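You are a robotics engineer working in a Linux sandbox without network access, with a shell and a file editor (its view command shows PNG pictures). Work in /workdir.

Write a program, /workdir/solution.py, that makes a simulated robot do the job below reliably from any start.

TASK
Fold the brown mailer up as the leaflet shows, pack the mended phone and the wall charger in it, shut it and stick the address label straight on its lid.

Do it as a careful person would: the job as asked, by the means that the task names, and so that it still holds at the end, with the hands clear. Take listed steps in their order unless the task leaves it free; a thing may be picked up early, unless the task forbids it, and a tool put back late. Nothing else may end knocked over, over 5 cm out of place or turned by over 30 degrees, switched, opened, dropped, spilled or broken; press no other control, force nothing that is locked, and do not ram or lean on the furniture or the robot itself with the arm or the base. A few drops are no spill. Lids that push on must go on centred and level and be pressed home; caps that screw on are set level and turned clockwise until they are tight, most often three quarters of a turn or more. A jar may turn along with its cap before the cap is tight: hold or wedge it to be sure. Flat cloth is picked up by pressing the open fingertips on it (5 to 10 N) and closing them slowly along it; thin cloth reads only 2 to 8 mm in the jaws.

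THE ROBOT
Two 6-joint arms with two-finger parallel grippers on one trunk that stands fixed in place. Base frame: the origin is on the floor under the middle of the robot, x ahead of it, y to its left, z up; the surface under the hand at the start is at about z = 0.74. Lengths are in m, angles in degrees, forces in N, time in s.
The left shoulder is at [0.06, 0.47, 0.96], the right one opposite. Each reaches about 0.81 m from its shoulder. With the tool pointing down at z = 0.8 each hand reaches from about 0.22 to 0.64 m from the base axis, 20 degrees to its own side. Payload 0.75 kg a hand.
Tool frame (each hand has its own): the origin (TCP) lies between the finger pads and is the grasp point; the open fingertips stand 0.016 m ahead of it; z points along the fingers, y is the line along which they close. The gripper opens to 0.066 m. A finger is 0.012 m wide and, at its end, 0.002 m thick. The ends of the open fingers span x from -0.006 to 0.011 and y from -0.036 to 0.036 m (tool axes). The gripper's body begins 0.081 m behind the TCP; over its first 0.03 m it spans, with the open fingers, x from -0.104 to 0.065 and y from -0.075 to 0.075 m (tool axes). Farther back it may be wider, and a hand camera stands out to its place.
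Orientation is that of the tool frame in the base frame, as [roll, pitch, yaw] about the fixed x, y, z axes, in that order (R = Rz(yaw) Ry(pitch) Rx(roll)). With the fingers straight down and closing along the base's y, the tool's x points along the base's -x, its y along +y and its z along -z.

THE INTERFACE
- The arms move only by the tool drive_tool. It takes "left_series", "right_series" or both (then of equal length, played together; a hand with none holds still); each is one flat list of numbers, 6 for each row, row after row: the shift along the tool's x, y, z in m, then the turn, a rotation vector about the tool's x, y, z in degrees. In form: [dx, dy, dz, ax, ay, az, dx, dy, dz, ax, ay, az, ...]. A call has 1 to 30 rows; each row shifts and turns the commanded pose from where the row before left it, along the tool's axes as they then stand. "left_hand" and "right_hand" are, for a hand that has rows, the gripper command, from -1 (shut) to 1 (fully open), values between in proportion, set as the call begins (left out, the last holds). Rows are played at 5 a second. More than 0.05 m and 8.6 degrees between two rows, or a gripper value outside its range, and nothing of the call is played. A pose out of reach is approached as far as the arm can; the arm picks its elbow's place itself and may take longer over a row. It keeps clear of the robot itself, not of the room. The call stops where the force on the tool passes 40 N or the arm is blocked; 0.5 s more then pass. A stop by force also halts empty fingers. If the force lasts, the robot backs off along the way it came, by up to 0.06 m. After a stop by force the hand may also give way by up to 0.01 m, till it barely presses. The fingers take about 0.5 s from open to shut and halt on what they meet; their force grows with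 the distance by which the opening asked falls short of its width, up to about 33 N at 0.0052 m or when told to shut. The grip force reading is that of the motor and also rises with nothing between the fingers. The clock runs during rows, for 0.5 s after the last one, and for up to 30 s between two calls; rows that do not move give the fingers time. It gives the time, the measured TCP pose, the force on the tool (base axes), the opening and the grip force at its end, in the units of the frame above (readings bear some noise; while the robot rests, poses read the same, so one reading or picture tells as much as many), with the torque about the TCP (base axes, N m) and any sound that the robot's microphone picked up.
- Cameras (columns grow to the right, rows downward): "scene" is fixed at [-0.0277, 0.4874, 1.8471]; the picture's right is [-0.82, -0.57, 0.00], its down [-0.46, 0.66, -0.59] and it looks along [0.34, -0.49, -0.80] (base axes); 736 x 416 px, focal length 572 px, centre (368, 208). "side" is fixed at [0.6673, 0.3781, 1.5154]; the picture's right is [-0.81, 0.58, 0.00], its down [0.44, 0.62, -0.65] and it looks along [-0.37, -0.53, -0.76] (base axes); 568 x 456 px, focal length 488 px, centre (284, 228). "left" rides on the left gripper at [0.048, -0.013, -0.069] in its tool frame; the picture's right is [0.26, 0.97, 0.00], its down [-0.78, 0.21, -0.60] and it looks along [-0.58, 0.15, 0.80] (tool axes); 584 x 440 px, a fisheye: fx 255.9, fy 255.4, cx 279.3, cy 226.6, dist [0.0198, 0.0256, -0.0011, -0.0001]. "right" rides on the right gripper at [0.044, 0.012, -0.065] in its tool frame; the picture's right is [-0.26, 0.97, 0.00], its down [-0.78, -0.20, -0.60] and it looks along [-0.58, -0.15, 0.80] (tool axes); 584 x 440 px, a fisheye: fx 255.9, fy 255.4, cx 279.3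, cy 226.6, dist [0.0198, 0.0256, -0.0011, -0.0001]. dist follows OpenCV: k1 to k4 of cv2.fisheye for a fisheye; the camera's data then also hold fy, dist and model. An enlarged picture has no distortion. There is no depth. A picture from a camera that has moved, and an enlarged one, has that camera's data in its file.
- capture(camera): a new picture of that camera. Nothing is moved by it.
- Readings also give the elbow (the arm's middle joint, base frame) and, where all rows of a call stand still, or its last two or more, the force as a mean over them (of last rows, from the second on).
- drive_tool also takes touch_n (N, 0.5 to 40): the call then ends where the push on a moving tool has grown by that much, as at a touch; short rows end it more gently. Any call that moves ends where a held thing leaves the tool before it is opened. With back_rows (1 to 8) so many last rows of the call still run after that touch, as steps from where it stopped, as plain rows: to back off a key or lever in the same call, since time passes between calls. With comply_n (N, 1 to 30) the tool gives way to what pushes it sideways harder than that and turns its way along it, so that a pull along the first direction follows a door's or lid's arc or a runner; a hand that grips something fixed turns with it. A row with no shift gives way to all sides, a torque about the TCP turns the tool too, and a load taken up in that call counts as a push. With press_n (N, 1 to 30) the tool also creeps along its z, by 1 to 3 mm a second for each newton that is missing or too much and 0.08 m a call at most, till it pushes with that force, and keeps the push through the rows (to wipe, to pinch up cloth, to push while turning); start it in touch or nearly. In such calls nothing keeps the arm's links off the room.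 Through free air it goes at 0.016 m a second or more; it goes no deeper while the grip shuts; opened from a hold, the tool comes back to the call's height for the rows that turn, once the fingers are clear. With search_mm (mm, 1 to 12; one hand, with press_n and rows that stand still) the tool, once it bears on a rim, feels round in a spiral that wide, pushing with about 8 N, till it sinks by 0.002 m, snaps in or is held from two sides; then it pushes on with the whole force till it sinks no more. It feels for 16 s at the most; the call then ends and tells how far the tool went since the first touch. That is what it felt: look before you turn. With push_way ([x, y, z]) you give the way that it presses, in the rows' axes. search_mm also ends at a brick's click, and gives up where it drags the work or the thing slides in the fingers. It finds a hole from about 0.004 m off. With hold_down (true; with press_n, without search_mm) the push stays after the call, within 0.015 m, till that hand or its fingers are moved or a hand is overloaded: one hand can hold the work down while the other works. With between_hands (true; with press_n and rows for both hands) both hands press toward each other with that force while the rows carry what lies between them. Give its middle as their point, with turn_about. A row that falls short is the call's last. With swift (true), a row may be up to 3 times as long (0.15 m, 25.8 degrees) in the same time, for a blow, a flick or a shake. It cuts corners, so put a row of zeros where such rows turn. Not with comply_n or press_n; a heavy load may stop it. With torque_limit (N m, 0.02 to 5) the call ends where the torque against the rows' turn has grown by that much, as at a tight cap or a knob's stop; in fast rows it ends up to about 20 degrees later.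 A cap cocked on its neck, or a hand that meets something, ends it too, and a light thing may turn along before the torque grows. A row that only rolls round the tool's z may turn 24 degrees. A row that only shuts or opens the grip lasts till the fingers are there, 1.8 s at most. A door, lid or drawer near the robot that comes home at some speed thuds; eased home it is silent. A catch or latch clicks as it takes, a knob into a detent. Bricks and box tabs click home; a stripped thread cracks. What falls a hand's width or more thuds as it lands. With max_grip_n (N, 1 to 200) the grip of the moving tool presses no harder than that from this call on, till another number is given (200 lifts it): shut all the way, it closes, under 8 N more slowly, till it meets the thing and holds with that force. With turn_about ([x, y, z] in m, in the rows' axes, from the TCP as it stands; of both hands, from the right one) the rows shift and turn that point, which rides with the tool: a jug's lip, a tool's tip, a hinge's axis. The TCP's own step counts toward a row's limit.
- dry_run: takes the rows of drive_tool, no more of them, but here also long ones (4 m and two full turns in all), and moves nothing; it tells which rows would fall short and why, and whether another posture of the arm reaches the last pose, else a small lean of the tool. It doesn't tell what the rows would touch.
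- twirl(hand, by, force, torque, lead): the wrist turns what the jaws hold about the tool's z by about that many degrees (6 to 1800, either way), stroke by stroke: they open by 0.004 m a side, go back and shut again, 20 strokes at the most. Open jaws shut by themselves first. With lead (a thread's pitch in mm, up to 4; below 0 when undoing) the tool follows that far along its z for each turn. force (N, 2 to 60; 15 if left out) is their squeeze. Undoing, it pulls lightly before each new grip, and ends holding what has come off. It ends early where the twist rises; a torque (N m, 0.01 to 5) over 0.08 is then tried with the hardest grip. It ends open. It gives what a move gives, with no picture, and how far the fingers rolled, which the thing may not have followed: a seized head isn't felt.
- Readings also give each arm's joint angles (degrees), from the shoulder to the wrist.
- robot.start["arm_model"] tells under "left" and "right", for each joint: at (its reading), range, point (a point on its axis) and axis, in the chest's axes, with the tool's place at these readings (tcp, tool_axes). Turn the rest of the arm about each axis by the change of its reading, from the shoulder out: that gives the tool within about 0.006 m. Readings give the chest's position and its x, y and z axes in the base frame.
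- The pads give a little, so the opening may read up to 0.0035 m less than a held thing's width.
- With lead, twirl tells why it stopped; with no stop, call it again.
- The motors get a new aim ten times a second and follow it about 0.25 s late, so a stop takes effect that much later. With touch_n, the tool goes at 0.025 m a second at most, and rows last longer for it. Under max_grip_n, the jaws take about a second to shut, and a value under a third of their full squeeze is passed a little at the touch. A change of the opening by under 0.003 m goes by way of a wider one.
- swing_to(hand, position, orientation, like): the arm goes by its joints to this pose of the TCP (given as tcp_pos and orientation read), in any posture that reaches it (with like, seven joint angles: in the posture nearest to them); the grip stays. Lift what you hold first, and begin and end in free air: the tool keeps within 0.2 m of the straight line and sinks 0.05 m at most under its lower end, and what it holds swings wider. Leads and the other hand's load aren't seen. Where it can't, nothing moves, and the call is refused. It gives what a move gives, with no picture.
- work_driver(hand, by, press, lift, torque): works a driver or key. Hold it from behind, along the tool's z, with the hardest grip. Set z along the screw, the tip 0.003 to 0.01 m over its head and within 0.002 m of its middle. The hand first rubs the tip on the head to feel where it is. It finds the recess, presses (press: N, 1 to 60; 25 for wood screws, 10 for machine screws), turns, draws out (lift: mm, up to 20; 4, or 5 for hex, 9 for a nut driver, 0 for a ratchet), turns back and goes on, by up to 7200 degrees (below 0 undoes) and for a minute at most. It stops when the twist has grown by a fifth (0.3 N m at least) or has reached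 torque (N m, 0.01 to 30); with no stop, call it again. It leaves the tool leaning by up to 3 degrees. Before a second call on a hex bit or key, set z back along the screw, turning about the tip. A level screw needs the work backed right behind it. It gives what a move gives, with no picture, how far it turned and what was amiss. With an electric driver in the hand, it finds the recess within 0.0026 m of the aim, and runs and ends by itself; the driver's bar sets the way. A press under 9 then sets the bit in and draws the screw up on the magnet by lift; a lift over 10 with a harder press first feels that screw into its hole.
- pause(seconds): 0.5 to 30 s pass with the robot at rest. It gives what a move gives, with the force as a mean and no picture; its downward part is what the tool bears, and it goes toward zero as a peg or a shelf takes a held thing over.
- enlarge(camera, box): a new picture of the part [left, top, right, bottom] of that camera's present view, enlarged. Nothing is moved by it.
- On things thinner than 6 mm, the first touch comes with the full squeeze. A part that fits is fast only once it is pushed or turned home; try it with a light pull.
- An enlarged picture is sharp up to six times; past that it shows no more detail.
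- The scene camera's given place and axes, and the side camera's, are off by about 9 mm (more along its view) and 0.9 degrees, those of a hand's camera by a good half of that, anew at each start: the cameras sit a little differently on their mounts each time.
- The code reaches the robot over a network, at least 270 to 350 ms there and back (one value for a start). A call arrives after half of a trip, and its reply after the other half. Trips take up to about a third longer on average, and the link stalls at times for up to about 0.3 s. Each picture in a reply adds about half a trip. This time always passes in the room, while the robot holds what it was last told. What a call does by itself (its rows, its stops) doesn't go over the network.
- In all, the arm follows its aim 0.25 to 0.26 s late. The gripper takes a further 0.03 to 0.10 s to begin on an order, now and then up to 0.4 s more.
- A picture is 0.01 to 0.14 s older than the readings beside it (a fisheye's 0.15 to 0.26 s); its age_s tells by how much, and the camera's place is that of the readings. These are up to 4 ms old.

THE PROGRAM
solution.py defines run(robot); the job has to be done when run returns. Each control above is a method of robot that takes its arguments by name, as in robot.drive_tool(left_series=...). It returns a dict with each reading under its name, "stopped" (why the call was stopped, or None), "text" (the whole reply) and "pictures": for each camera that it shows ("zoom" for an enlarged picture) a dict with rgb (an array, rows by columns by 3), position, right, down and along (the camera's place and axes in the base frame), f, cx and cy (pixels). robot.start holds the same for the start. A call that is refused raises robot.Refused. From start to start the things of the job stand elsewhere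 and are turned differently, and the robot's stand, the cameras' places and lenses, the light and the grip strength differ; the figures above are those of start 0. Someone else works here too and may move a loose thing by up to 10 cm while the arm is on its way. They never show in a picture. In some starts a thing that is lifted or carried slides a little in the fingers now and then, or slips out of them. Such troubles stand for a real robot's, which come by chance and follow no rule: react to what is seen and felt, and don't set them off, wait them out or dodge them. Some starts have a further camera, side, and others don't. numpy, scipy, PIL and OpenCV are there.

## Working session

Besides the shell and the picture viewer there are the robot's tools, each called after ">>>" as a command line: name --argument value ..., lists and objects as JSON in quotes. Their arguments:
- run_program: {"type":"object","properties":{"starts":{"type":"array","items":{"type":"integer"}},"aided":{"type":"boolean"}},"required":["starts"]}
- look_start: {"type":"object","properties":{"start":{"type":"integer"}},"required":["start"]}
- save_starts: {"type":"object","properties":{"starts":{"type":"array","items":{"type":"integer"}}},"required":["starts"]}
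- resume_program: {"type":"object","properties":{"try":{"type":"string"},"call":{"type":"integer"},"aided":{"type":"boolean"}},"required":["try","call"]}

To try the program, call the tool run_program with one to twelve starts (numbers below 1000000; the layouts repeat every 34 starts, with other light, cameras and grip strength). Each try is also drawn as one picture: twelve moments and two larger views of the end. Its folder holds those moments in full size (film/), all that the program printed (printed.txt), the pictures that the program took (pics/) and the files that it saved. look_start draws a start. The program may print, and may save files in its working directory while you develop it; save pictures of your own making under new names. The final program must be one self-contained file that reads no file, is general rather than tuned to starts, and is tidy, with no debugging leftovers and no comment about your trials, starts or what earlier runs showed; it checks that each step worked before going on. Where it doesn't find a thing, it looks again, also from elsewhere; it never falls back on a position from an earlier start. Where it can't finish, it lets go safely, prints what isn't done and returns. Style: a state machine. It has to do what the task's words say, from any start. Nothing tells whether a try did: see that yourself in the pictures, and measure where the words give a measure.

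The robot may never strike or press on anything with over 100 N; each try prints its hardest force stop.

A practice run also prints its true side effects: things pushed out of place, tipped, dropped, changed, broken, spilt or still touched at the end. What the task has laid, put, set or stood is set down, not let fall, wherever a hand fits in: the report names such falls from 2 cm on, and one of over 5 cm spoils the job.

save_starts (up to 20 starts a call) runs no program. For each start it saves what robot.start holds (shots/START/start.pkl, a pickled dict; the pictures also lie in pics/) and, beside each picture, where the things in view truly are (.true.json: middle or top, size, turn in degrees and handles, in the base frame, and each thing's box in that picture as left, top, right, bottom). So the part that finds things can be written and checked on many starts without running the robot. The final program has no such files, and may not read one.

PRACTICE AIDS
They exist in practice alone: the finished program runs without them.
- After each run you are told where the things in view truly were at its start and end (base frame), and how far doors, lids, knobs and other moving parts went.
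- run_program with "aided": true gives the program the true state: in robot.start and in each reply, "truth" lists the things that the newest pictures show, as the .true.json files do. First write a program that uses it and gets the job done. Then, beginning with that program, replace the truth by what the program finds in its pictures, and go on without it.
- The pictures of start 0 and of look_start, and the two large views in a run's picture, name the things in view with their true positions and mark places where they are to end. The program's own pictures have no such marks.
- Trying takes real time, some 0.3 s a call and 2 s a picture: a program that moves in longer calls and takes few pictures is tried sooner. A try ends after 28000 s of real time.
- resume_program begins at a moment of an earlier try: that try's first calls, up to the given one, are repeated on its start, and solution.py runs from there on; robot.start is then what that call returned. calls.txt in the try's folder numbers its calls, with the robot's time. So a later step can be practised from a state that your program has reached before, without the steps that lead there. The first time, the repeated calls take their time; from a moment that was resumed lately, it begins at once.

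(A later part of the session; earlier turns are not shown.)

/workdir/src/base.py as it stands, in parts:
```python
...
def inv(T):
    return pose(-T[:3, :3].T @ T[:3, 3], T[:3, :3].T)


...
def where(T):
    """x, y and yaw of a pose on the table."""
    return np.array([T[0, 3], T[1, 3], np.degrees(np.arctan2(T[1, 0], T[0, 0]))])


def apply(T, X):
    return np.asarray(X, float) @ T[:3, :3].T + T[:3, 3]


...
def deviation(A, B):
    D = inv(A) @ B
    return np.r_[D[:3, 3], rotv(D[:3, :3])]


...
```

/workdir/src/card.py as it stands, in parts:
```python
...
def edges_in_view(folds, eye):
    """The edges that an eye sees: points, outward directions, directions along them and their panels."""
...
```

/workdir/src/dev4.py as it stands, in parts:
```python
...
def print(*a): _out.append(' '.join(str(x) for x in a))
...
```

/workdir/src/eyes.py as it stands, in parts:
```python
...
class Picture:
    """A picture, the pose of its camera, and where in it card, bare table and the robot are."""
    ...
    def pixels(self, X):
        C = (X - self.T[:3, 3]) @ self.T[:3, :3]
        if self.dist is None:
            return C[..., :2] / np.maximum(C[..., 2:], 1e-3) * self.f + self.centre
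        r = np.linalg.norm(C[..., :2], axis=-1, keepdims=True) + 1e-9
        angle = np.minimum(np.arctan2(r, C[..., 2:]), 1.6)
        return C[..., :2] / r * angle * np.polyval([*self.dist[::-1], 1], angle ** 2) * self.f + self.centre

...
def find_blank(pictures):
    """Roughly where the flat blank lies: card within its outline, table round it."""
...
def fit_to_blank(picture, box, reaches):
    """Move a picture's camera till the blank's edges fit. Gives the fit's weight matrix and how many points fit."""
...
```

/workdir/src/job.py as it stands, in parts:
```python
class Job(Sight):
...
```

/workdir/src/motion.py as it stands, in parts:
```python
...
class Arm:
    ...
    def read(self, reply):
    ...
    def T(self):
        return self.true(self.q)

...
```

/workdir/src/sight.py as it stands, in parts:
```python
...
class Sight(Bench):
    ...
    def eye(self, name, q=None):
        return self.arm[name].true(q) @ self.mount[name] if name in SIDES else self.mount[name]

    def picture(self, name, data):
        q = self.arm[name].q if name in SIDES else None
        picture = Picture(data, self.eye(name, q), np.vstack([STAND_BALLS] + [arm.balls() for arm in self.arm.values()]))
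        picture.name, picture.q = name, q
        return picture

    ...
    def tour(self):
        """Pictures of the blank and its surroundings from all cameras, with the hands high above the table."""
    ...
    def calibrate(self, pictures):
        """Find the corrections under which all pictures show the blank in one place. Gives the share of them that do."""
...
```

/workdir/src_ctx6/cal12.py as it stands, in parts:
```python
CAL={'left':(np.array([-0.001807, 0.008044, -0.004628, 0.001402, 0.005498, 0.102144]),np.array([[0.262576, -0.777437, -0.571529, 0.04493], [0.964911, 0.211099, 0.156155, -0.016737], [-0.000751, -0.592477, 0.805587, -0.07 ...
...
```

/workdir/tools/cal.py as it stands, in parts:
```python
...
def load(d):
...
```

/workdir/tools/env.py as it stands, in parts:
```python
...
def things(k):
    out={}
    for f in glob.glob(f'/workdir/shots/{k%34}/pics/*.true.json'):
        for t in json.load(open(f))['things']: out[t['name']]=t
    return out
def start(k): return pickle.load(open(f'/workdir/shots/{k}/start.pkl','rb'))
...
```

>>> run_program --starts '[1,3,7,9,12,13,15,21]'

```text
start 1: the program ran to its end; ended at 93 s after 56 calls; force stops 0; side effects: none; picture: runs/071_start1/film.png
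truly, at the start (base frame, m): brown mailer middle [0.284, -0.06, 0.741], turned -121.0 degrees; mended phone middle [0.5, -0.343, 0.748], turned -34.0 degrees; brown mailer inside top [0.287, -0.062, 0.743], turned -121.0 degrees; wall charger middle [0.548, -0.237, 0.749], turned 43.0 degrees; address label middle [0.437, 0.163, 0.815], turned -104.0 degrees; brown mailer left outer wall middle [0.344, 0.042, 0.741], turned to 0.0 degrees (shut 90.0, open 0.0); brown mailer left wall top middle [0.361, 0.07, 0.741], turned to -0.0 degrees (shut 90.0, open 0.0); brown mailer left back ear middle [0.407, -0.008, 0.741], turned to 0.0 degrees (shut 90.0, open 0.0); brown mailer left inner wall middle [0.378, 0.097, 0.741], turned to -0.0 degrees (shut 90.0, open 0.0); brown mailer left front ear middle [0.271, 0.073, 0.741], turned to -0.0 degrees (shut 90.0, open 0.0); label feeder middle [0.482, 0.152, 0.777], turned -104.0 degrees; brown mailer back wall middle [0.353, -0.101, 0.741], turned to 0.0 degrees (shut 90.0, open 0.0); brown mailer front wall middle [0.215, -0.018, 0.741], turned to -0.0 degrees (shut 90.0, open 0.0); brown mailer left lid wing middle [0.472, -0.058, 0.741], turned to 0.0 degrees (shut 90.0, open 0.0); brown mailer lid middle [0.422, -0.142, 0.741], turned to -0.0 degrees (shut 90.0, open 0.0); brown mailer right lid wing middle [0.371, -0.227, 0.741], turned to 0.0 degrees (shut 90.0, open 0.0)
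truly, at the end (base frame, m): brown mailer middle [0.284, -0.06, 0.741], turned -121.0 degrees; mended phone middle [0.5, -0.343, 0.748], turned -34.0 degrees; brown mailer inside top [0.287, -0.062, 0.743], turned -121.0 degrees; wall charger middle [0.548, -0.237, 0.749], turned 43.0 degrees; address label middle [0.437, 0.163, 0.815], turned -104.0 degrees; brown mailer right lid wing middle [0.371, -0.227, 0.741], turned to 0.0 degrees (shut 90.0, open 0.0); brown mailer right back ear middle [0.297, -0.193, 0.741], turned to 0.0 degrees (shut 90.0, open 0.0); brown mailer left front ear middle [0.271, 0.073, 0.741], turned to -0.0 degrees (shut 90.0, open 0.0); brown mailer left inner wall middle [0.378, 0.097, 0.741], turned to -0.0 degrees (shut 90.0, open 0.0); brown mailer left wall top middle [0.361, 0.07, 0.741], turned to -0.0 degrees (shut 90.0, open 0.0); brown mailer right inner wall middle [0.19, -0.216, 0.741], turned to -0.0 degrees (shut 90.0, open 0.0); brown mailer right wall top middle [0.206, -0.189, 0.741], turned to -0.0 degrees (shut 90.0, open 0.0); brown mailer left outer wall middle [0.344, 0.042, 0.741], turned to 0.0 degrees (shut 90.0, open 0.0); brown mailer right outer wall middle [0.223, -0.161, 0.741], turned to -0.0 degrees (shut 90.0, open 0.0); label feeder middle [0.482, 0.152, 0.777], turned -104.0 degrees; black plug middle [0.211, 0.322, 0.746], turned 180.0 degrees
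truly, parts that move: brown mailer left outer wall turns from 90 (shut) to 0 (open) degrees: 0 at the start, 0 to 0 on the way, 0 at the end; brown mailer left wall top turns from 90 (shut) to 0 (open) degrees: -0 at the start, -0 to -0 on the way, -0 at the end; brown mailer left back ear turns from 90 (shut) to 0 (open) degrees: 0 at the start, 0 to 0 on the way, 0 at the end; brown mailer left inner wall turns from 90 (shut) to 0 (open) degrees: -0 at the start, -0 to -0 on the way, -0 at the end; brown mailer left front ear turns from 90 (shut) to 0 (open) degrees: -0 at the start, -0 to -0 on the way, -0 at the end; brown mailer back wall turns from 90 (shut) to 0 (open) degrees: 0 at the start, 0 to 0 on the way, 0 at the end; brown mailer front wall turns from 90 (shut) to 0 (open) degrees: -0 at the start, -0 to -0 on the way, -0 at the end; brown mailer left lid wing turns from 90 (shut) to 0 (open) degrees: 0 at the start, 0 to 0 on the way, 0 at the end

start 3: the program ran to its end; ended at 97 s after 56 calls; force stops 0; side effects: none; picture: runs/071_start3/film.png
truly, at the start (base frame, m): brown mailer middle [0.228, 0.034, 0.741], turned -93.0 degrees; mended phone middle [0.292, -0.219, 0.748], turned -177.0 degrees; brown mailer inside top [0.232, 0.034, 0.743], turned -93.0 degrees; wall charger middle [0.46, -0.187, 0.749], turned -36.0 degrees; address label middle [0.344, 0.391, 0.815], turned -109.0 degrees; brown mailer left back ear middle [0.313, 0.138, 0.741], turned to 0.0 degrees (shut 90.0, open 0.0); brown mailer left lid wing middle [0.394, 0.125, 0.741], turned to 0.0 degrees (shut 90.0, open 0.0); brown mailer back wall middle [0.309, 0.03, 0.741], turned to -0.0 degrees (shut 90.0, open 0.0); brown mailer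 left outer wall middle [0.234, 0.152, 0.741], turned to -0.0 degrees (shut 90.0, open 0.0); brown mailer left wall top middle [0.236, 0.185, 0.741], turned to -0.0 degrees (shut 90.0, open 0.0); brown mailer right back ear middle [0.303, -0.077, 0.741], turned to 0.0 degrees (shut 90.0, open 0.0); brown mailer lid middle [0.389, 0.027, 0.741], turned to -0.0 degrees (shut 90.0, open 0.0); brown mailer right lid wing middle [0.384, -0.072, 0.741], turned to 0.0 degrees (shut 90.0, open 0.0); brown mailer left inner wall middle [0.237, 0.217, 0.741], turned to -0.0 degrees (shut 90.0, open 0.0); brown mailer right outer wall middle [0.223, -0.084, 0.741], turned to -0.0 degrees (shut 90.0, open 0.0); brown mailer right wall top middle [0.221, -0.116, 0.741], turned to -0.0 degrees (shut 90.0, open 0.0)
truly, at the end (base frame, m): brown mailer middle [0.228, 0.034, 0.741], turned -93.0 degrees; mended phone middle [0.292, -0.219, 0.748], turned -177.0 degrees; brown mailer inside top [0.232, 0.034, 0.743], turned -93.0 degrees; wall charger middle [0.46, -0.187, 0.749], turned -36.0 degrees; address label middle [0.344, 0.391, 0.815], turned -109.0 degrees; brown mailer left inner wall middle [0.237, 0.217, 0.741], turned to -0.0 degrees (shut 90.0, open 0.0); label feeder middle [0.388, 0.376, 0.777], turned -109.0 degrees; brown mailer right inner wall middle [0.22, -0.148, 0.741], turned to -0.0 degrees (shut 90.0, open 0.0); brown mailer left wall top middle [0.236, 0.185, 0.741], turned to -0.0 degrees (shut 90.0, open 0.0); brown mailer right wall top middle [0.221, -0.116, 0.741], turned to -0.0 degrees (shut 90.0, open 0.0); brown mailer right back ear middle [0.303, -0.077, 0.741], turned to 0.0 degrees (shut 90.0, open 0.0); brown mailer left back ear middle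 [0.313, 0.138, 0.741], turned to 0.0 degrees (shut 90.0, open 0.0); brown mailer right outer wall middle [0.223, -0.084, 0.741], turned to -0.0 degrees (shut 90.0, open 0.0); brown mailer left outer wall middle [0.234, 0.152, 0.741], turned to -0.0 degrees (shut 90.0, open 0.0); brown mailer right lid wing middle [0.384, -0.072, 0.741], turned to 0.0 degrees (shut 90.0, open 0.0); brown mailer left lid wing middle [0.394, 0.125, 0.741], turned to 0.0 degrees (shut 90.0, open 0.0)
truly, parts that move: brown mailer left back ear turns from 90 (shut) to 0 (open) degrees: 0 at the start, 0 to 0 on the way, 0 at the end; brown mailer left lid wing turns from 90 (shut) to 0 (open) degrees: 0 at the start, 0 to 0 on the way, 0 at the end; brown mailer back wall turns from 90 (shut) to 0 (open) degrees: -0 at the start, -0 to -0 on the way, -0 at the end; brown mailer left outer wall turns from 90 (shut) to 0 (open) degrees: -0 at the start, -0 to -0 on the way, -0 at the end; brown mailer left wall top turns from 90 (shut) to 0 (open) degrees: -0 at the start, -0 to -0 on the way, -0 at the end; brown mailer right back ear turns from 90 (shut) to 0 (open) degrees: 0 at the start, 0 to 0 on the way, 0 at the end; brown mailer lid turns from 90 (shut) to 0 (open) degrees: -0 at the start, -0 to -0 on the way, -0 at the end; brown mailer right lid wing turns from 90 (shut) to 0 (open) degrees: 0 at the start, 0 to 0 on the way, 0 at the end

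start 7: the program ran to its end; ended at 94 s after 56 calls; force stops 0; side effects: none; picture: runs/071_start7/film.png
truly, at the start (base frame, m): brown mailer middle [0.352, -0.017, 0.741], turned -78.0 degrees; mended phone middle [0.341, -0.314, 0.748], turned -42.0 degrees; brown mailer inside top [0.356, -0.016, 0.743], turned -78.0 degrees; wall charger middle [0.603, -0.201, 0.749], turned -128.0 degrees; address label middle [0.427, 0.257, 0.815], turned -67.0 degrees; brown mailer left outer wall middle [0.327, 0.099, 0.741], turned to -0.0 degrees (shut 90.0, open 0.0); brown mailer left wall top middle [0.32, 0.131, 0.741], turned to -0.0 degrees (shut 90.0, open 0.0); brown mailer left back ear middle [0.407, 0.105, 0.741], turned to 0.0 degrees (shut 90.0, open 0.0); brown mailer left inner wall middle [0.313, 0.162, 0.741], turned to -0.0 degrees (shut 90.0, open 0.0); brown mailer left front ear middle [0.251, 0.071, 0.741], turned to -0.0 degrees (shut 90.0, open 0.0); brown mailer back wall middle [0.431, 0.001, 0.741], turned to -0.0 degrees (shut 90.0, open 0.0); brown mailer front wall middle [0.273, -0.034, 0.741], turned to 0.0 degrees (shut 90.0, open 0.0); brown mailer left lid wing middle [0.488, 0.114, 0.741], turned to 0.0 degrees (shut 90.0, open 0.0); brown mailer lid middle [0.509, 0.018, 0.741], turned to -0.0 degrees (shut 90.0, open 0.0); label feeder middle [0.469, 0.275, 0.777], turned -67.0 degrees; brown mailer right front ear middle [0.297, -0.139, 0.741], turned to -0.0 degrees (shut 90.0, open 0.0)
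truly, at the end (base frame, m): brown mailer middle [0.352, -0.017, 0.741], turned -78.0 degrees; mended phone middle [0.341, -0.314, 0.748], turned -42.0 degrees; brown mailer inside top [0.356, -0.016, 0.743], turned -78.0 degrees; wall charger middle [0.603, -0.201, 0.749], turned -128.0 degrees; address label middle [0.427, 0.257, 0.815], turned -67.0 degrees; brown mailer left inner wall middle [0.313, 0.162, 0.741], turned to -0.0 degrees (shut 90.0, open 0.0); brown mailer left wall top middle [0.32, 0.131, 0.741], turned to -0.0 degrees (shut 90.0, open 0.0); brown mailer right inner wall middle [0.391, -0.195, 0.741], turned to -0.0 degrees (shut 90.0, open 0.0); brown mailer right front ear middle [0.297, -0.139, 0.741], turned to -0.0 degrees (shut 90.0, open 0.0); brown mailer right wall top middle [0.384, -0.164, 0.741], turned to -0.0 degrees (shut 90.0, open 0.0); brown mailer left outer wall middle [0.327, 0.099, 0.741], turned to -0.0 degrees (shut 90.0, open 0.0); brown mailer right outer wall middle [0.377, -0.132, 0.741], turned to -0.0 degrees (shut 90.0, open 0.0); label feeder middle [0.469, 0.275, 0.777], turned -67.0 degrees; brown mailer left back ear middle [0.407, 0.105, 0.741], turned to 0.0 degrees (shut 90.0, open 0.0); brown mailer left front ear middle [0.251, 0.071, 0.741], turned to -0.0 degrees (shut 90.0, open 0.0); black plug middle [0.261, 0.372, 0.746], turned 180.0 degrees
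truly, parts that move: brown mailer left outer wall turns from 90 (shut) to 0 (open) degrees: -0 at the start, -0 to -0 on the way, -0 at the end; brown mailer left wall top turns from 90 (shut) to 0 (open) degrees: -0 at the start, -0 to -0 on the way, -0 at the end; brown mailer left back ear turns from 90 (shut) to 0 (open) degrees: 0 at the start, 0 to 0 on the way, 0 at the end; brown mailer left inner wall turns from 90 (shut) to 0 (open) degrees: -0 at the start, -0 to -0 on the way, -0 at the end; brown mailer left front ear turns from 90 (shut) to 0 (open) degrees: -0 at the start, -0 to -0 on the way, -0 at the end; brown mailer back wall turns from 90 (shut) to 0 (open) degrees: -0 at the start, -0 to -0 on the way, -0 at the end; brown mailer front wall turns from 90 (shut) to 0 (open) degrees: 0 at the start, 0 to 0 on the way, 0 at the end; brown mailer left lid wing turns from 90 (shut) to 0 (open) degrees: 0 at the start, 0 to 0 on the way, 0 at the end

start 9: the program ran to its end; ended at 95 s after 56 calls; force stops 0; side effects: none; picture: runs/071_start9/film.png
truly, at the start (base frame, m): brown mailer middle [0.317, -0.05, 0.741], turned -101.0 degrees; mended phone middle [0.291, -0.351, 0.748], turned 130.0 degrees; brown mailer inside top [0.321, -0.051, 0.743], turned -101.0 degrees; wall charger middle [0.452, -0.292, 0.749], turned 128.0 degrees; address label middle [0.407, 0.222, 0.815], turned -101.0 degrees; brown mailer left front ear middle [0.26, 0.071, 0.741], turned to -0.0 degrees (shut 90.0, open 0.0); brown mailer left outer wall middle [0.34, 0.066, 0.741], turned to -0.0 degrees (shut 90.0, open 0.0); brown mailer front wall middle [0.238, -0.035, 0.741], turned to 0.0 degrees (shut 90.0, open 0.0);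 brown mailer left wall top middle [0.347, 0.098, 0.741], turned to -0.0 degrees (shut 90.0, open 0.0); brown mailer left inner wall middle [0.353, 0.129, 0.741], turned to -0.0 degrees (shut 90.0, open 0.0); brown mailer right inner wall middle [0.282, -0.23, 0.741], turned to -0.0 degrees (shut 90.0, open 0.0); brown mailer left back ear middle [0.416, 0.04, 0.741], turned to 0.0 degrees (shut 90.0, open 0.0); brown mailer back wall middle [0.397, -0.066, 0.741], turned to -0.0 degrees (shut 90.0, open 0.0); brown mailer right back ear middle [0.374, -0.171, 0.741], turned to 0.0 degrees (shut 90.0, open 0.0); brown mailer right lid wing middle [0.456, -0.178, 0.741], turned to 0.0 degrees (shut 90.0, open 0.0); brown mailer right wall top middle [0.288, -0.198, 0.741], turned to -0.0 degrees (shut 90.0, open 0.0)
truly, at the end (base frame, m): brown mailer middle [0.317, -0.05, 0.741], turned -101.0 degrees; mended phone middle [0.291, -0.351, 0.748], turned 130.0 degrees; brown mailer inside top [0.321, -0.051, 0.743], turned -101.0 degrees; wall charger middle [0.452, -0.292, 0.749], turned 128.0 degrees; address label middle [0.407, 0.222, 0.815], turned -101.0 degrees; brown mailer right inner wall middle [0.282, -0.23, 0.741], turned to -0.0 degrees (shut 90.0, open 0.0); brown mailer left inner wall middle [0.353, 0.129, 0.741], turned to -0.0 degrees (shut 90.0, open 0.0); brown mailer right wall top middle [0.288, -0.198, 0.741], turned to -0.0 degrees (shut 90.0, open 0.0); brown mailer left wall top middle [0.347, 0.098, 0.741], turned to -0.0 degrees (shut 90.0, open 0.0); brown mailer left front ear middle [0.26, 0.071, 0.741], turned to -0.0 degrees (shut 90.0, open 0.0); brown mailer left outer wall middle [0.34, 0.066, 0.741], turned to -0.0 degrees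 (shut 90.0, open 0.0); brown mailer right outer wall middle [0.294, -0.166, 0.741], turned to -0.0 degrees (shut 90.0, open 0.0); label feeder middle [0.452, 0.213, 0.777], turned -101.0 degrees; brown mailer right back ear middle [0.374, -0.171, 0.741], turned to 0.0 degrees (shut 90.0, open 0.0); brown mailer right front ear middle [0.218, -0.14, 0.741], turned to -0.0 degrees (shut 90.0, open 0.0); brown mailer left back ear middle [0.416, 0.04, 0.741], turned to 0.0 degrees (shut 90.0, open 0.0)
truly, parts that move: brown mailer left front ear turns from 90 (shut) to 0 (open) degrees: -0 at the start, -0 to -0 on the way, -0 at the end; brown mailer left outer wall turns from 90 (shut) to 0 (open) degrees: -0 at the start, -0 to -0 on the way, -0 at the end; brown mailer front wall turns from 90 (shut) to 0 (open) degrees: 0 at the start, 0 to 0 on the way, 0 at the end; brown mailer left wall top turns from 90 (shut) to 0 (open) degrees: -0 at the start, -0 to -0 on the way, -0 at the end; brown mailer left inner wall turns from 90 (shut) to 0 (open) degrees: -0 at the start, -0 to -0 on the way, -0 at the end; brown mailer right inner wall turns from 90 (shut) to 0 (open) degrees: -0 at the start, -0 to -0 on the way, -0 at the end; brown mailer left back ear turns from 90 (shut) to 0 (open) degrees: 0 at the start, 0 to 0 on the way, 0 at the end; brown mailer back wall turns from 90 (shut) to 0 (open) degrees: -0 at the start, -0 to -0 on the way, -0 at the end

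start 12: the program ran to its end; ended at 92 s after 56 calls; force stops 0; side effects: none; picture: runs/071_start12/film.png
truly, at the start (base frame, m): brown mailer middle [0.332, -0.066, 0.741], turned -85.0 degrees; mended phone middle [0.288, -0.341, 0.748], turned -37.0 degrees; brown mailer inside top [0.336, -0.066, 0.743], turned -85.0 degrees; wall charger middle [0.555, -0.262, 0.749], turned -54.0 degrees; address label middle [0.515, 0.187, 0.815], turned -56.0 degrees; brown mailer left outer wall middle [0.321, 0.051, 0.741], turned to -0.0 degrees (shut 90.0, open 0.0); brown mailer left wall top middle [0.318, 0.084, 0.741], turned to -0.0 degrees (shut 90.0, open 0.0); brown mailer left back ear middle [0.401, 0.048, 0.741], turned to 0.0 degrees (shut 90.0, open 0.0); brown mailer left inner wall middle [0.315, 0.116, 0.741], turned to -0.0 degrees (shut 90.0, open 0.0); brown mailer left front ear middle [0.243, 0.034, 0.741], turned to -0.0 degrees (shut 90.0, open 0.0); brown mailer left lid wing middle [0.483, 0.046, 0.741], turned to 0.0 degrees (shut 90.0, open 0.0); brown mailer back wall middle [0.412, -0.059, 0.741], turned to -0.0 degrees (shut 90.0, open 0.0); brown mailer front wall middle [0.251, -0.073, 0.741], turned to 0.0 degrees (shut 90.0, open 0.0); brown mailer right inner wall middle [0.348, -0.248, 0.741], turned to -0.0 degrees (shut 90.0, open 0.0); brown mailer right wall top middle [0.345, -0.217, 0.741], turned to -0.0 degrees (shut 90.0, open 0.0); brown mailer right outer wall middle [0.342, -0.184, 0.741], turned to -0.0 degrees (shut 90.0, open 0.0)
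truly, at the end (base frame, m): brown mailer middle [0.332, -0.066, 0.741], turned -85.0 degrees; mended phone middle [0.288, -0.341, 0.748], turned -37.0 degrees; brown mailer inside top [0.336, -0.066, 0.743], turned -85.0 degrees; wall charger middle [0.555, -0.262, 0.749], turned -54.0 degrees; address label middle [0.515, 0.187, 0.815], turned -56.0 degrees; brown mailer left inner wall middle [0.315, 0.116, 0.741], turned to -0.0 degrees (shut 90.0, open 0.0); brown mailer right inner wall middle [0.348, -0.248, 0.741], turned to -0.0 degrees (shut 90.0, open 0.0); brown mailer left wall top middle [0.318, 0.084, 0.741], turned to -0.0 degrees (shut 90.0, open 0.0); brown mailer right wall top middle [0.345, -0.217, 0.741], turned to -0.0 degrees (shut 90.0, open 0.0); brown mailer left outer wall middle [0.321, 0.051, 0.741], turned to -0.0 degrees (shut 90.0, open 0.0); brown mailer right outer wall middle [0.342, -0.184, 0.741], turned to -0.0 degrees (shut 90.0, open 0.0); brown mailer right front ear middle [0.262, -0.18, 0.741], turned to -0.0 degrees (shut 90.0, open 0.0); brown mailer left front ear middle [0.243, 0.034, 0.741], turned to -0.0 degrees (shut 90.0, open 0.0); brown mailer left back ear middle [0.401, 0.048, 0.741], turned to 0.0 degrees (shut 90.0, open 0.0); black plug middle [0.261, 0.322, 0.746], turned 180.0 degrees; brown mailer right back ear middle [0.42, -0.166, 0.741], turned to 0.0 degrees (shut 90.0, open 0.0)
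truly, parts that move: brown mailer left outer wall turns from 90 (shut) to 0 (open) degrees: -0 at the start, -0 to -0 on the way, -0 at the end; brown mailer left wall top turns from 90 (shut) to 0 (open) degrees: -0 at the start, -0 to -0 on the way, -0 at the end; brown mailer left back ear turns from 90 (shut) to 0 (open) degrees: 0 at the start, 0 to 0 on the way, 0 at the end; brown mailer left inner wall turns from 90 (shut) to 0 (open) degrees: -0 at the start, -0 to -0 on the way, -0 at the end; brown mailer left front ear turns from 90 (shut) to 0 (open) degrees: -0 at the start, -0 to -0 on the way, -0 at the end; brown mailer left lid wing turns from 90 (shut) to 0 (open) degrees: 0 at the start, 0 to 0 on the way, 0 at the end; brown mailer back wall turns from 90 (shut) to 0 (open) degrees: -0 at the start, -0 to -0 on the way, -0 at the end; brown mailer front wall turns from 90 (shut) to 0 (open) degrees: 0 at the start, 0 to 0 on the way, 0 at the end

start 13: the program ran to its end; ended at 93 s after 56 calls; force stops 0; side effects: none; picture: runs/071_start13/film.png
truly, at the start (base frame, m): brown mailer middle [0.266, 0.059, 0.741], turned -66.0 degrees; mended phone middle [0.369, -0.254, 0.748], turned 151.0 degrees; brown mailer inside top [0.27, 0.061, 0.743], turned -66.0 degrees; wall charger middle [0.45, -0.099, 0.749], turned 131.0 degrees; address label middle [0.38, 0.339, 0.815], turned -99.0 degrees; brown mailer left lid wing middle [0.374, 0.213, 0.741], turned to 0.0 degrees (shut 90.0, open 0.0); label feeder middle [0.425, 0.332, 0.777], turned -99.0 degrees; brown mailer left back ear middle [0.296, 0.189, 0.741], turned to 0.0 degrees (shut 90.0, open 0.0); brown mailer right inner wall middle [0.34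, -0.109, 0.741], turned to -0.0 degrees (shut 90.0, open 0.0); brown mailer right wall top middle [0.327, -0.079, 0.741], turned to -0.0 degrees (shut 90.0, open 0.0); brown mailer lid middle [0.414, 0.123, 0.741], turned to -0.0 degrees (shut 90.0, open 0.0); brown mailer right outer wall middle [0.314, -0.049, 0.741], turned to -0.0 degrees (shut 90.0, open 0.0); brown mailer back wall middle [0.341, 0.091, 0.741], turned to -0.0 degrees (shut 90.0, open 0.0); brown mailer right back ear middle [0.382, -0.008, 0.741], turned to 0.0 degrees (shut 90.0, open 0.0); brown mailer tuck flap middle [0.483, 0.153, 0.741], turned to -0.0 degrees (shut 90.0, open 0.0); brown mailer right front ear middle [0.236, -0.071, 0.741], turned to -0.0 degrees (shut 90.0, open 0.0)
truly, at the end (base frame, m): brown mailer middle [0.266, 0.059, 0.741], turned -66.0 degrees; mended phone middle [0.369, -0.254, 0.748], turned 151.0 degrees; brown mailer inside top [0.27, 0.061, 0.743], turned -66.0 degrees; wall charger middle [0.45, -0.099, 0.749], turned 131.0 degrees; address label middle [0.38, 0.339, 0.815], turned -99.0 degrees; brown mailer right inner wall middle [0.34, -0.109, 0.741], turned to -0.0 degrees (shut 90.0, open 0.0); label feeder middle [0.425, 0.332, 0.777], turned -99.0 degrees; brown mailer right wall top middle [0.327, -0.079, 0.741], turned to -0.0 degrees (shut 90.0, open 0.0); brown mailer left back ear middle [0.296, 0.189, 0.741], turned to 0.0 degrees (shut 90.0, open 0.0); brown mailer right front ear middle [0.236, -0.071, 0.741], turned to -0.0 degrees (shut 90.0, open 0.0); brown mailer right outer wall middle [0.314, -0.049, 0.741], turned to -0.0 degrees (shut 90.0, open 0.0); brown mailer left lid wing middle [0.374, 0.213, 0.741], turned to 0.0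 degrees (shut 90.0, open 0.0); brown mailer left inner wall middle [0.193, 0.227, 0.741], turned to -0.0 degrees (shut 90.0, open 0.0); brown mailer left wall top middle [0.206, 0.197, 0.741], turned to -0.0 degrees (shut 90.0, open 0.0); brown mailer left outer wall middle [0.219, 0.167, 0.741], turned to -0.0 degrees (shut 90.0, open 0.0); black plug middle [0.211, 0.422, 0.746], turned 180.0 degrees
truly, parts that move: brown mailer left lid wing turns from 90 (shut) to 0 (open) degrees: 0 at the start, 0 to 0 on the way, 0 at the end; brown mailer left back ear turns from 90 (shut) to 0 (open) degrees: 0 at the start, 0 to 0 on the way, 0 at the end; brown mailer right inner wall turns from 90 (shut) to 0 (open) degrees: -0 at the start, -0 to -0 on the way, -0 at the end; brown mailer right wall top turns from 90 (shut) to 0 (open) degrees: -0 at the start, -0 to -0 on the way, -0 at the end; brown mailer lid turns from 90 (shut) to 0 (open) degrees: -0 at the start, -0 to -0 on the way, -0 at the end; brown mailer right outer wall turns from 90 (shut) to 0 (open) degrees: -0 at the start, -0 to -0 on the way, -0 at the end; brown mailer back wall turns from 90 (shut) to 0 (open) degrees: -0 at the start, -0 to -0 on the way, -0 at the end; brown mailer right back ear turns from 90 (shut) to 0 (open) degrees: 0 at the start, 0 to 0 on the way, 0 at the end

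start 15: the program ran to its end; ended at 91 s after 56 calls; force stops 0; side effects: none; picture: runs/071_start15/film.png
truly, at the start (base frame, m): brown mailer middle [0.313, -0.032, 0.741], turned -73.0 degrees; mended phone middle [0.365, -0.313, 0.748], turned 23.0 degrees; brown mailer inside top [0.317, -0.031, 0.743], turned -73.0 degrees; wall charger middle [0.466, -0.257, 0.749], turned -103.0 degrees; address label middle [0.465, 0.258, 0.815], turned -124.0 degrees; brown mailer left back ear middle [0.358, 0.094, 0.741], turned to 0.0 degrees (shut 90.0, open 0.0); brown mailer left outer wall middle [0.278, 0.081, 0.741], turned to -0.0 degrees (shut 90.0, open 0.0); brown mailer right inner wall middle [0.366, -0.207, 0.741], turned to -0.0 degrees (shut 90.0, open 0.0); brown mailer left wall top middle [0.269, 0.113, 0.741], turned to -0.0 degrees (shut 90.0, open 0.0); brown mailer back wall middle [0.39, -0.008, 0.741], turned to -0.0 degrees (shut 90.0, open 0.0); brown mailer left lid wing middle [0.438, 0.109, 0.741], turned to 0.0 degrees (shut 90.0, open 0.0); brown mailer right wall top middle [0.357, -0.176, 0.741], turned to -0.0 degrees (shut 90.0, open 0.0); brown mailer left inner wall middle [0.259, 0.143, 0.741], turned to -0.0 degrees (shut 90.0, open 0.0); brown mailer lid middle [0.466, 0.015, 0.741], turned to -0.0 degrees (shut 90.0, open 0.0); brown mailer right outer wall middle [0.347, -0.145, 0.741], turned to -0.0 degrees (shut 90.0, open 0.0); brown mailer left front ear middle [0.205, 0.048, 0.741], turned to -0.0 degrees (shut 90.0, open 0.0)
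truly, at the end (base frame, m): brown mailer middle [0.313, -0.032, 0.741], turned -73.0 degrees; mended phone middle [0.365, -0.313, 0.748], turned 23.0 degrees; brown mailer inside top [0.317, -0.031, 0.743], turned -73.0 degrees; wall charger middle [0.466, -0.257, 0.749], turned -103.0 degrees; address label middle [0.465, 0.258, 0.815], turned -124.0 degrees; brown mailer right inner wall middle [0.366, -0.207, 0.741], turned to -0.0 degrees (shut 90.0, open 0.0); brown mailer left inner wall middle [0.259, 0.143, 0.741], turned to -0.0 degrees (shut 90.0, open 0.0); brown mailer right wall top middle [0.357, -0.176, 0.741], turned to -0.0 degrees (shut 90.0, open 0.0); brown mailer right front ear middle [0.268, -0.158, 0.741], turned to -0.0 degrees (shut 90.0, open 0.0); brown mailer left wall top middle [0.269, 0.113, 0.741], turned to -0.0 degrees (shut 90.0, open 0.0); brown mailer right outer wall middle [0.347, -0.145, 0.741], turned to -0.0 degrees (shut 90.0, open 0.0); brown mailer left back ear middle [0.358, 0.094, 0.741], turned to 0.0 degrees (shut 90.0, open 0.0); brown mailer left outer wall middle [0.278, 0.081, 0.741], turned to -0.0 degrees (shut 90.0, open 0.0); brown mailer left lid wing middle [0.438, 0.109, 0.741], turned to 0.0 degrees (shut 90.0, open 0.0); label feeder middle [0.503, 0.232, 0.777], turned -124.0 degrees; brown mailer right back ear middle [0.42, -0.111, 0.741], turned to 0.0 degrees (shut 90.0, open 0.0)
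truly, parts that move: brown mailer left back ear turns from 90 (shut) to 0 (open) degrees: 0 at the start, 0 to 0 on the way, 0 at the end; brown mailer left outer wall turns from 90 (shut) to 0 (open) degrees: -0 at the start, -0 to -0 on the way, -0 at the end; brown mailer right inner wall turns from 90 (shut) to 0 (open) degrees: -0 at the start, -0 to -0 on the way, -0 at the end; brown mailer left wall top turns from 90 (shut) to 0 (open) degrees: -0 at the start, -0 to -0 on the way, -0 at the end; brown mailer back wall turns from 90 (shut) to 0 (open) degrees: -0 at the start, -0 to -0 on the way, -0 at the end; brown mailer left lid wing turns from 90 (shut) to 0 (open) degrees: 0 at the start, 0 to 0 on the way, 0 at the end; brown mailer right wall top turns from 90 (shut) to 0 (open) degrees: -0 at the start, -0 to -0 on the way, -0 at the end; brown mailer left inner wall turns from 90 (shut) to 0 (open) degrees: -0 at the start, -0 to -0 on the way, -0 at the end

start 21: the program ran to its end; ended at 97 s after 56 calls; force stops 0; side effects: none; picture: runs/071_start21/film.png
truly, at the start (base frame, m): brown mailer middle [0.344, 0.116, 0.741], turned -75.0 degrees; mended phone middle [0.364, -0.207, 0.748], turned 154.0 degrees; brown mailer inside top [0.348, 0.117, 0.743], turned -75.0 degrees; wall charger middle [0.577, -0.181, 0.749], turned 173.0 degrees; address label middle [0.553, 0.33, 0.815], turned -118.0 degrees; brown mailer right inner wall middle [0.391, -0.061, 0.741], turned to -0.0 degrees (shut 90.0, open 0.0); brown mailer right wall top middle [0.383, -0.03, 0.741], turned to -0.0 degrees (shut 90.0, open 0.0); brown mailer left back ear middle [0.393, 0.24, 0.741], turned to 0.0 degrees (shut 90.0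, open 0.0); brown mailer right front ear middle [0.295, -0.009, 0.741], turned to -0.0 degrees (shut 90.0, open 0.0); brown mailer back wall middle [0.423, 0.137, 0.741], turned to -0.0 degrees (shut 90.0, open 0.0); brown mailer right outer wall middle [0.375, 0.002, 0.741], turned to -0.0 degrees (shut 90.0, open 0.0); brown mailer left outer wall middle [0.314, 0.23, 0.741], turned to -0.0 degrees (shut 90.0, open 0.0); brown mailer left wall top middle [0.305, 0.262, 0.741], turned to -0.0 degrees (shut 90.0, open 0.0); brown mailer left lid wing middle [0.474, 0.252, 0.741], turned to 0.0 degrees (shut 90.0, open 0.0); brown mailer lid middle [0.499, 0.157, 0.741], turned to -0.0 degrees (shut 90.0, open 0.0); brown mailer left inner wall middle [0.297, 0.292, 0.741], turned to -0.0 degrees (shut 90.0, open 0.0)
truly, at the end (base frame, m): brown mailer middle [0.344, 0.116, 0.741], turned -75.0 degrees; mended phone middle [0.364, -0.207, 0.748], turned 154.0 degrees; brown mailer inside top [0.348, 0.117, 0.743], turned -75.0 degrees; wall charger middle [0.577, -0.181, 0.749], turned 173.0 degrees; address label middle [0.553, 0.33, 0.815], turned -118.0 degrees; brown mailer left inner wall middle [0.297, 0.292, 0.741], turned to -0.0 degrees (shut 90.0, open 0.0); brown mailer left wall top middle [0.305, 0.262, 0.741], turned to -0.0 degrees (shut 90.0, open 0.0); brown mailer right front ear middle [0.295, -0.009, 0.741], turned to -0.0 degrees (shut 90.0, open 0.0); brown mailer right inner wall middle [0.391, -0.061, 0.741], turned to -0.0 degrees (shut 90.0, open 0.0); brown mailer left outer wall middle [0.314, 0.23, 0.741], turned to -0.0 degrees (shut 90.0, open 0.0); brown mailer right wall top middle [0.383, -0.03, 0.741], turned to -0.0 degrees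 (shut 90.0, open 0.0); brown mailer right outer wall middle [0.375, 0.002, 0.741], turned to -0.0 degrees (shut 90.0, open 0.0); black plug middle [0.311, 0.472, 0.746], turned 180.0 degrees; brown mailer left back ear middle [0.393, 0.24, 0.741], turned to 0.0 degrees (shut 90.0, open 0.0); brown mailer left front ear middle [0.24, 0.199, 0.741], turned to -0.0 degrees (shut 90.0, open 0.0); white plug middle [0.366, 0.507, 0.744], turned 180.0 degrees
truly, parts that move: brown mailer right inner wall turns from 90 (shut) to 0 (open) degrees: -0 at the start, -0 to -0 on the way, -0 at the end; brown mailer right wall top turns from 90 (shut) to 0 (open) degrees: -0 at the start, -0 to -0 on the way, -0 at the end; brown mailer left back ear turns from 90 (shut) to 0 (open) degrees: 0 at the start, 0 to 0 on the way, 0 at the end; brown mailer right front ear turns from 90 (shut) to 0 (open) degrees: -0 at the start, -0 to -0 on the way, -0 at the end; brown mailer back wall turns from 90 (shut) to 0 (open) degrees: -0 at the start, -0 to -0 on the way, -0 at the end; brown mailer right outer wall turns from 90 (shut) to 0 (open) degrees: -0 at the start, -0 to -0 on the way, -0 at the end; brown mailer left outer wall turns from 90 (shut) to 0 (open) degrees: -0 at the start, -0 to -0 on the way, -0 at the end; brown mailer left wall top turns from 90 (shut) to 0 (open) degrees: -0 at the start, -0 to -0 on the way, -0 at the end
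```

```bash
cd /workdir; for d in $(ls -d runs/* | tail -8); do echo $d $(cat $d/out.txt) $(ls $d | tr '\n' ' '); done
```

```text
runs/071_start1 calls.txt film film.png out.txt pics printed.txt solution.py start.pkl tour.pkl
runs/071_start12 calls.txt film film.png out.txt pics printed.txt solution.py start.pkl tour.pkl
runs/071_start13 calls.txt film film.png out.txt pics printed.txt solution.py start.pkl tour.pkl
runs/071_start15 calls.txt film film.png out.txt pics printed.txt solution.py start.pkl tour.pkl
runs/071_start21 calls.txt film film.png out.txt pics printed.txt solution.py start.pkl tour.pkl
runs/071_start3 calls.txt film film.png out.txt pics printed.txt solution.py start.pkl tour.pkl
runs/071_start7 calls.txt film film.png out.txt pics printed.txt solution.py start.pkl tour.pkl
runs/071_start9 calls.txt film film.png out.txt pics printed.txt solution.py start.pkl tour.pkl
```

```bash
cd /workdir; cat >> tools/env.py <<'E'
def load_tour(d,noside=False):
    class R: start=pickle.load(open(d+'/start.pkl','rb'))
    if noside: R.start['pictures'].pop('side',None)
    g=Job(R); g.box=find_blank([g.picture(n,x) for n,x in g.cameras.items()])[1]; P=[]
    for n,q,balls,data in pickle.load(open(d+'/tour.pkl','rb')):
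        if noside and n=='side': continue
        p=Picture(data,g.eye(n,q),balls); p.name,p.q,p.raw=n,q,data['rgb']; P.append(p)
    return g,P
def overlay(p,box,folds,reach=3,scale=1):
    im=cv2.resize(p.raw,None,fx=scale,fy=scale,interpolation=cv2.INTER_CUBIC).astype(np.float32); im[...,1]+=40*(1-cv2.resize(p.clear,None,fx=scale,fy=scale)); im=np.clip(im,0,255).astype(np.uint8)
    X,*_=edges_in_view(folds,apply(inv(box),p.T[:3,3]))
    for q in p.pixels(apply(box,X)): cv2.circle(im,tuple(((q.clip(-9,3000)+.5)*scale).astype(int)),1,(255,0,0),-1)
    return im
TOURS={int(d.split('start')[1]):d for d in glob.glob('/workdir/runs/071_*')}
E
cat > /tmp/c.py <<'E'
exec(open('/workdir/tools/env.py').read())
np.set_printoptions(precision=1)
for k in map(int,sys.argv[1:]):
    g,P=load_tour(TOURS[k]); t=time.time(); share=g.calibrate(P); m=things(k)['brown mailer']
    o=f"{k} share {share} t {time.time()-t:.0f} box {(where(g.box)-[*m['centre'][:2],m['yaw']])*[1e3,1e3,1]}"
    for s,a in g.arm.items():
        E=[];N=[]
        for p in P:
            if p.name==s:
                T0=p.T; H,n=fit_to_blank(p,g.box,(4,3,3)); tip=inv(g.mount[s]); E.append(np.r_[((p.T@tip)[:3,3]-(T0@tip)[:3,3])*1000,np.degrees(deviation(T0,p.T)[3:])]); N.append(n); p.T=T0
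        d=deviation(g.nominal[s],g.mount[s])
        o+=f"\n  {s} off {np.degrees(a.offset)} mount {d[:3]*1e3} {np.degrees(d[3:])} rms {np.sqrt((np.array(E)**2).mean(0))} n {min(N)}-{max(N)}"
    for c in g.fixed:
        d=deviation(g.nominal[c],g.mount[c]); o+=f"\n  {c} {d[:3]*1e3} {np.degrees(d[3:])} n {[int(fit_to_blank(p,g.box,(3,))[1]) for p in P if p.name==c]}"
    print(o)
    for p in P: p.T=g.eye(p.name,p.q)
    pickle.dump((g.box,g.mount,{s:(a.offset,a.base) for s,a in g.arm.items()}),open(TOURS[k]+'/cal.pkl','wb'))
E
export OMP_NUM_THREADS=1; python3 /tmp/c.py 1 3 7 9 > /tmp/a.txt & python3 /tmp/c.py 12 13 15 21 > /tmp/b.txt; wait; cat /tmp/a.txt /tmp/b.txt; python3 -c "
import numpy as np
exec(open('src/cal12.py').read()); print([np.degrees(CAL[h][0]).round(1) for h in CAL])"
```

```text
1 share 1.1 t 13 box [5.2 4.1 0.1]
  left off [-0.6  0.2 -0.5  1.9 -0.6  4.5] mount [-2.  -0.6  0.5] [ 0.  -0.  -0.1] rms [0.9 1.3 0.7 0.3 0.3 0.1] n 101-275
  right off [-1.8  0.1 -0.6  6.7 -1.1  2.2] mount [-0.1  0.9 -4.1] [-0.1 -0.2 -0.1] rms [0.4 0.7 0.4 0.2 0.1 0.1] n 81-244
  scene [-7.5 -1.9 -7.1] [ 0.3 -0.2 -0.8] n [265, 343, 272, 341]
  side [ 2.5 -2.2 16.3] [-0.1  0.1  0.3] n [68, 115, 67, 119]
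3 share 1.1 t 11 box [3.8 0.5 0.1]
  left off [-0.1  0.1  0.5  0.9 -2.  -0.6] mount [ -0.7  -1.9 -11.9] [ 0.1 -0.1 -0.1] rms [0.5 0.8 0.5 0.2 0.1 0.1] n 55-234
  right off [-0.6  0.3 -0.9  1.3  1.  -2.4] mount [ 3.1 -0.4  4.5] [-0.1  0.  -0.1] rms [1.  1.  0.4 0.3 0.2 0.1] n 48-212
  scene [-3.2 -7.2  7.3] [-0.2 -0.1  0.5] n [170, 189, 172, 189]
  side [ 0.1 -0.9  5.3] [ 0.1 -0.5  0.3] n [111, 137, 111, 137]
7 share 1.1 t 9 box [1.6 1.2 0.7]
  left off [-1.1 -0.   0.5  3.  -0.6  1.5] mount [ 2.5  5.3 -6.5] [-0.2  0.  -0. ] rms [0.5 0.5 0.6 0.1 0.2 0.1] n 78-249
  right off [ 0.5  0.1 -0.2 -0.7 -1.   1. ] mount [-1.4 -0.1 -1.1] [-0.3 -0.5 -0.3] rms [0.6 1.  0.6 0.2 0.2 0.1] n 82-275
  scene [-6.6 -4.5 11.4] [-0.9  0.2  0.1] n [97, 108, 99, 108]
  side [ 4.9 -2.1 -0.1] [-0.7  0.  -0.2] n [284, 310, 281, 308]
9 share 1.1 t 9 box [-3.2 -0.9 -0.1]
  left off [ 0.7  0.1  0.3 -2.4  1.1  0.8] mount [-0.6  0.5 -2.7] [0.1 0.  0. ] rms [0.8 1.1 1.2 0.3 0.2 0.2] n 67-275
  right off [ 0.6  0.3  0.  -1.8  1.  -0.4] mount [7.1 1.3 8.4] [ 0.3 -0.2 -0.2] rms [1.3 0.9 1.1 0.3 0.2 0.3] n 43-245
  scene [-8.1  0.4 23.4] [-0.  -0.2  0.4] n [184, 242, 184, 242]
  side [ 4.  -0.   7.4] [ 0.1 -0.3 -0.6] n [273, 285, 274, 286]
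12 share 1.1 t 13 box [-0.7  0.6 -0. ]
  left off [ 0.1  0.4 -0.2  0.1  0.3  6.1] mount [-4.2  2.7 -1.1] [0.3 0.2 0. ] rms [0.7 0.7 0.4 0.2 0.1 0.1] n 75-252
  right off [-1.2  0.2 -0.8  4.3  1.5 -0.6] mount [-2.6  1.2 13.3] [-0.5  0.5  0.4] rms [0.4 0.9 0.6 0.2 0.1 0.1] n 74-259
  scene [0. 0. 0.] [0. 0. 0.] n [5, 0, 5, 0]
  side [ 7.  -6.8  2.9] [ 0.1 -0.3 -0.1] n [361, 390, 359, 391]
13 share 1.1 t 10 box [-3.2  0.3 -0.2]
  left off [-0.   0.   0.2 -0.1  1.   0.9] mount [-0.5  0.1 -9.3] [-0.1 -0.  -0. ] rms [0.6 0.8 0.6 0.2 0.2 0.1] n 50-240
  right off [ 0.3 -0.3 -0.  -0.7  1.3  2.5] mount [ -0.9  -4.5 -10.7] [-0.2 -0.1 -0. ] rms [0.7 0.9 0.6 0.2 0.3 0.1] n 84-245
  scene [-8.8 -1.6  1.5] [-0.7  0.2 -0.6] n [82, 97, 88, 97]
  side [ 1.3 -7.5  2.7] [-0.6 -0.2  0. ] n [109, 114, 101, 109]
15 share 1.1 t 10 box [-1.2 -0.9 -0.2]
  left off [-0.2  0.2  0.2  1.4 -0.5 -4.7] mount [-0.6 -0.5  3.3] [ 0.4 -0.1  0. ] rms [0.6 0.7 0.9 0.2 0.1 0.1] n 58-260
  right off [-0.3  0.4 -0.1  0.2  1.   3.7] mount [ -0.6  -1.4 -16.3] [ 0.8 -0.3 -0.1] rms [0.8 1.  0.5 0.3 0.2 0.1] n 84-265
  scene [ 0.4 -0.4 11.9] [-0.6  0.   0.4] n [328, 339, 326, 333]
  side [-1.8 -4.5  3. ] [ 0.  -0.9  0.1] n [83, 112, 83, 113]
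21 share 1.1 t 10 box [ 1.4 -1.5  0.1]
  left off [ 0.4  0.4 -0.1 -1.7  0.4 -0. ] mount [ 2.4 -2.1 -3.9] [ 0.1 -0.1 -0.1] rms [0.5 0.7 0.5 0.2 0.1 0.1] n 68-260
  right off [ 1.4  0.3  0.1 -4.8 -0.8 -3.1] mount [-1.  -0.6  1.5] [ 0.  -0.3 -0.3] rms [1.  1.  1.5 0.3 0.2 0.2] n 66-264
  scene [ -1.   -4.3 -16.7] [-0.2 -0.3 -1.4] n [200, 218, 203, 218]
  side [-5.3  3.7  4.8] [-0.3 -0.1 -0.5] n [261, 273, 262, 274]
[array([-0.1,  0.5, -0.3,  0.1,  0.3,  5.9]), array([-1.3, -0.1, -0.8,  4.2,  1.5, -1. ])]
```

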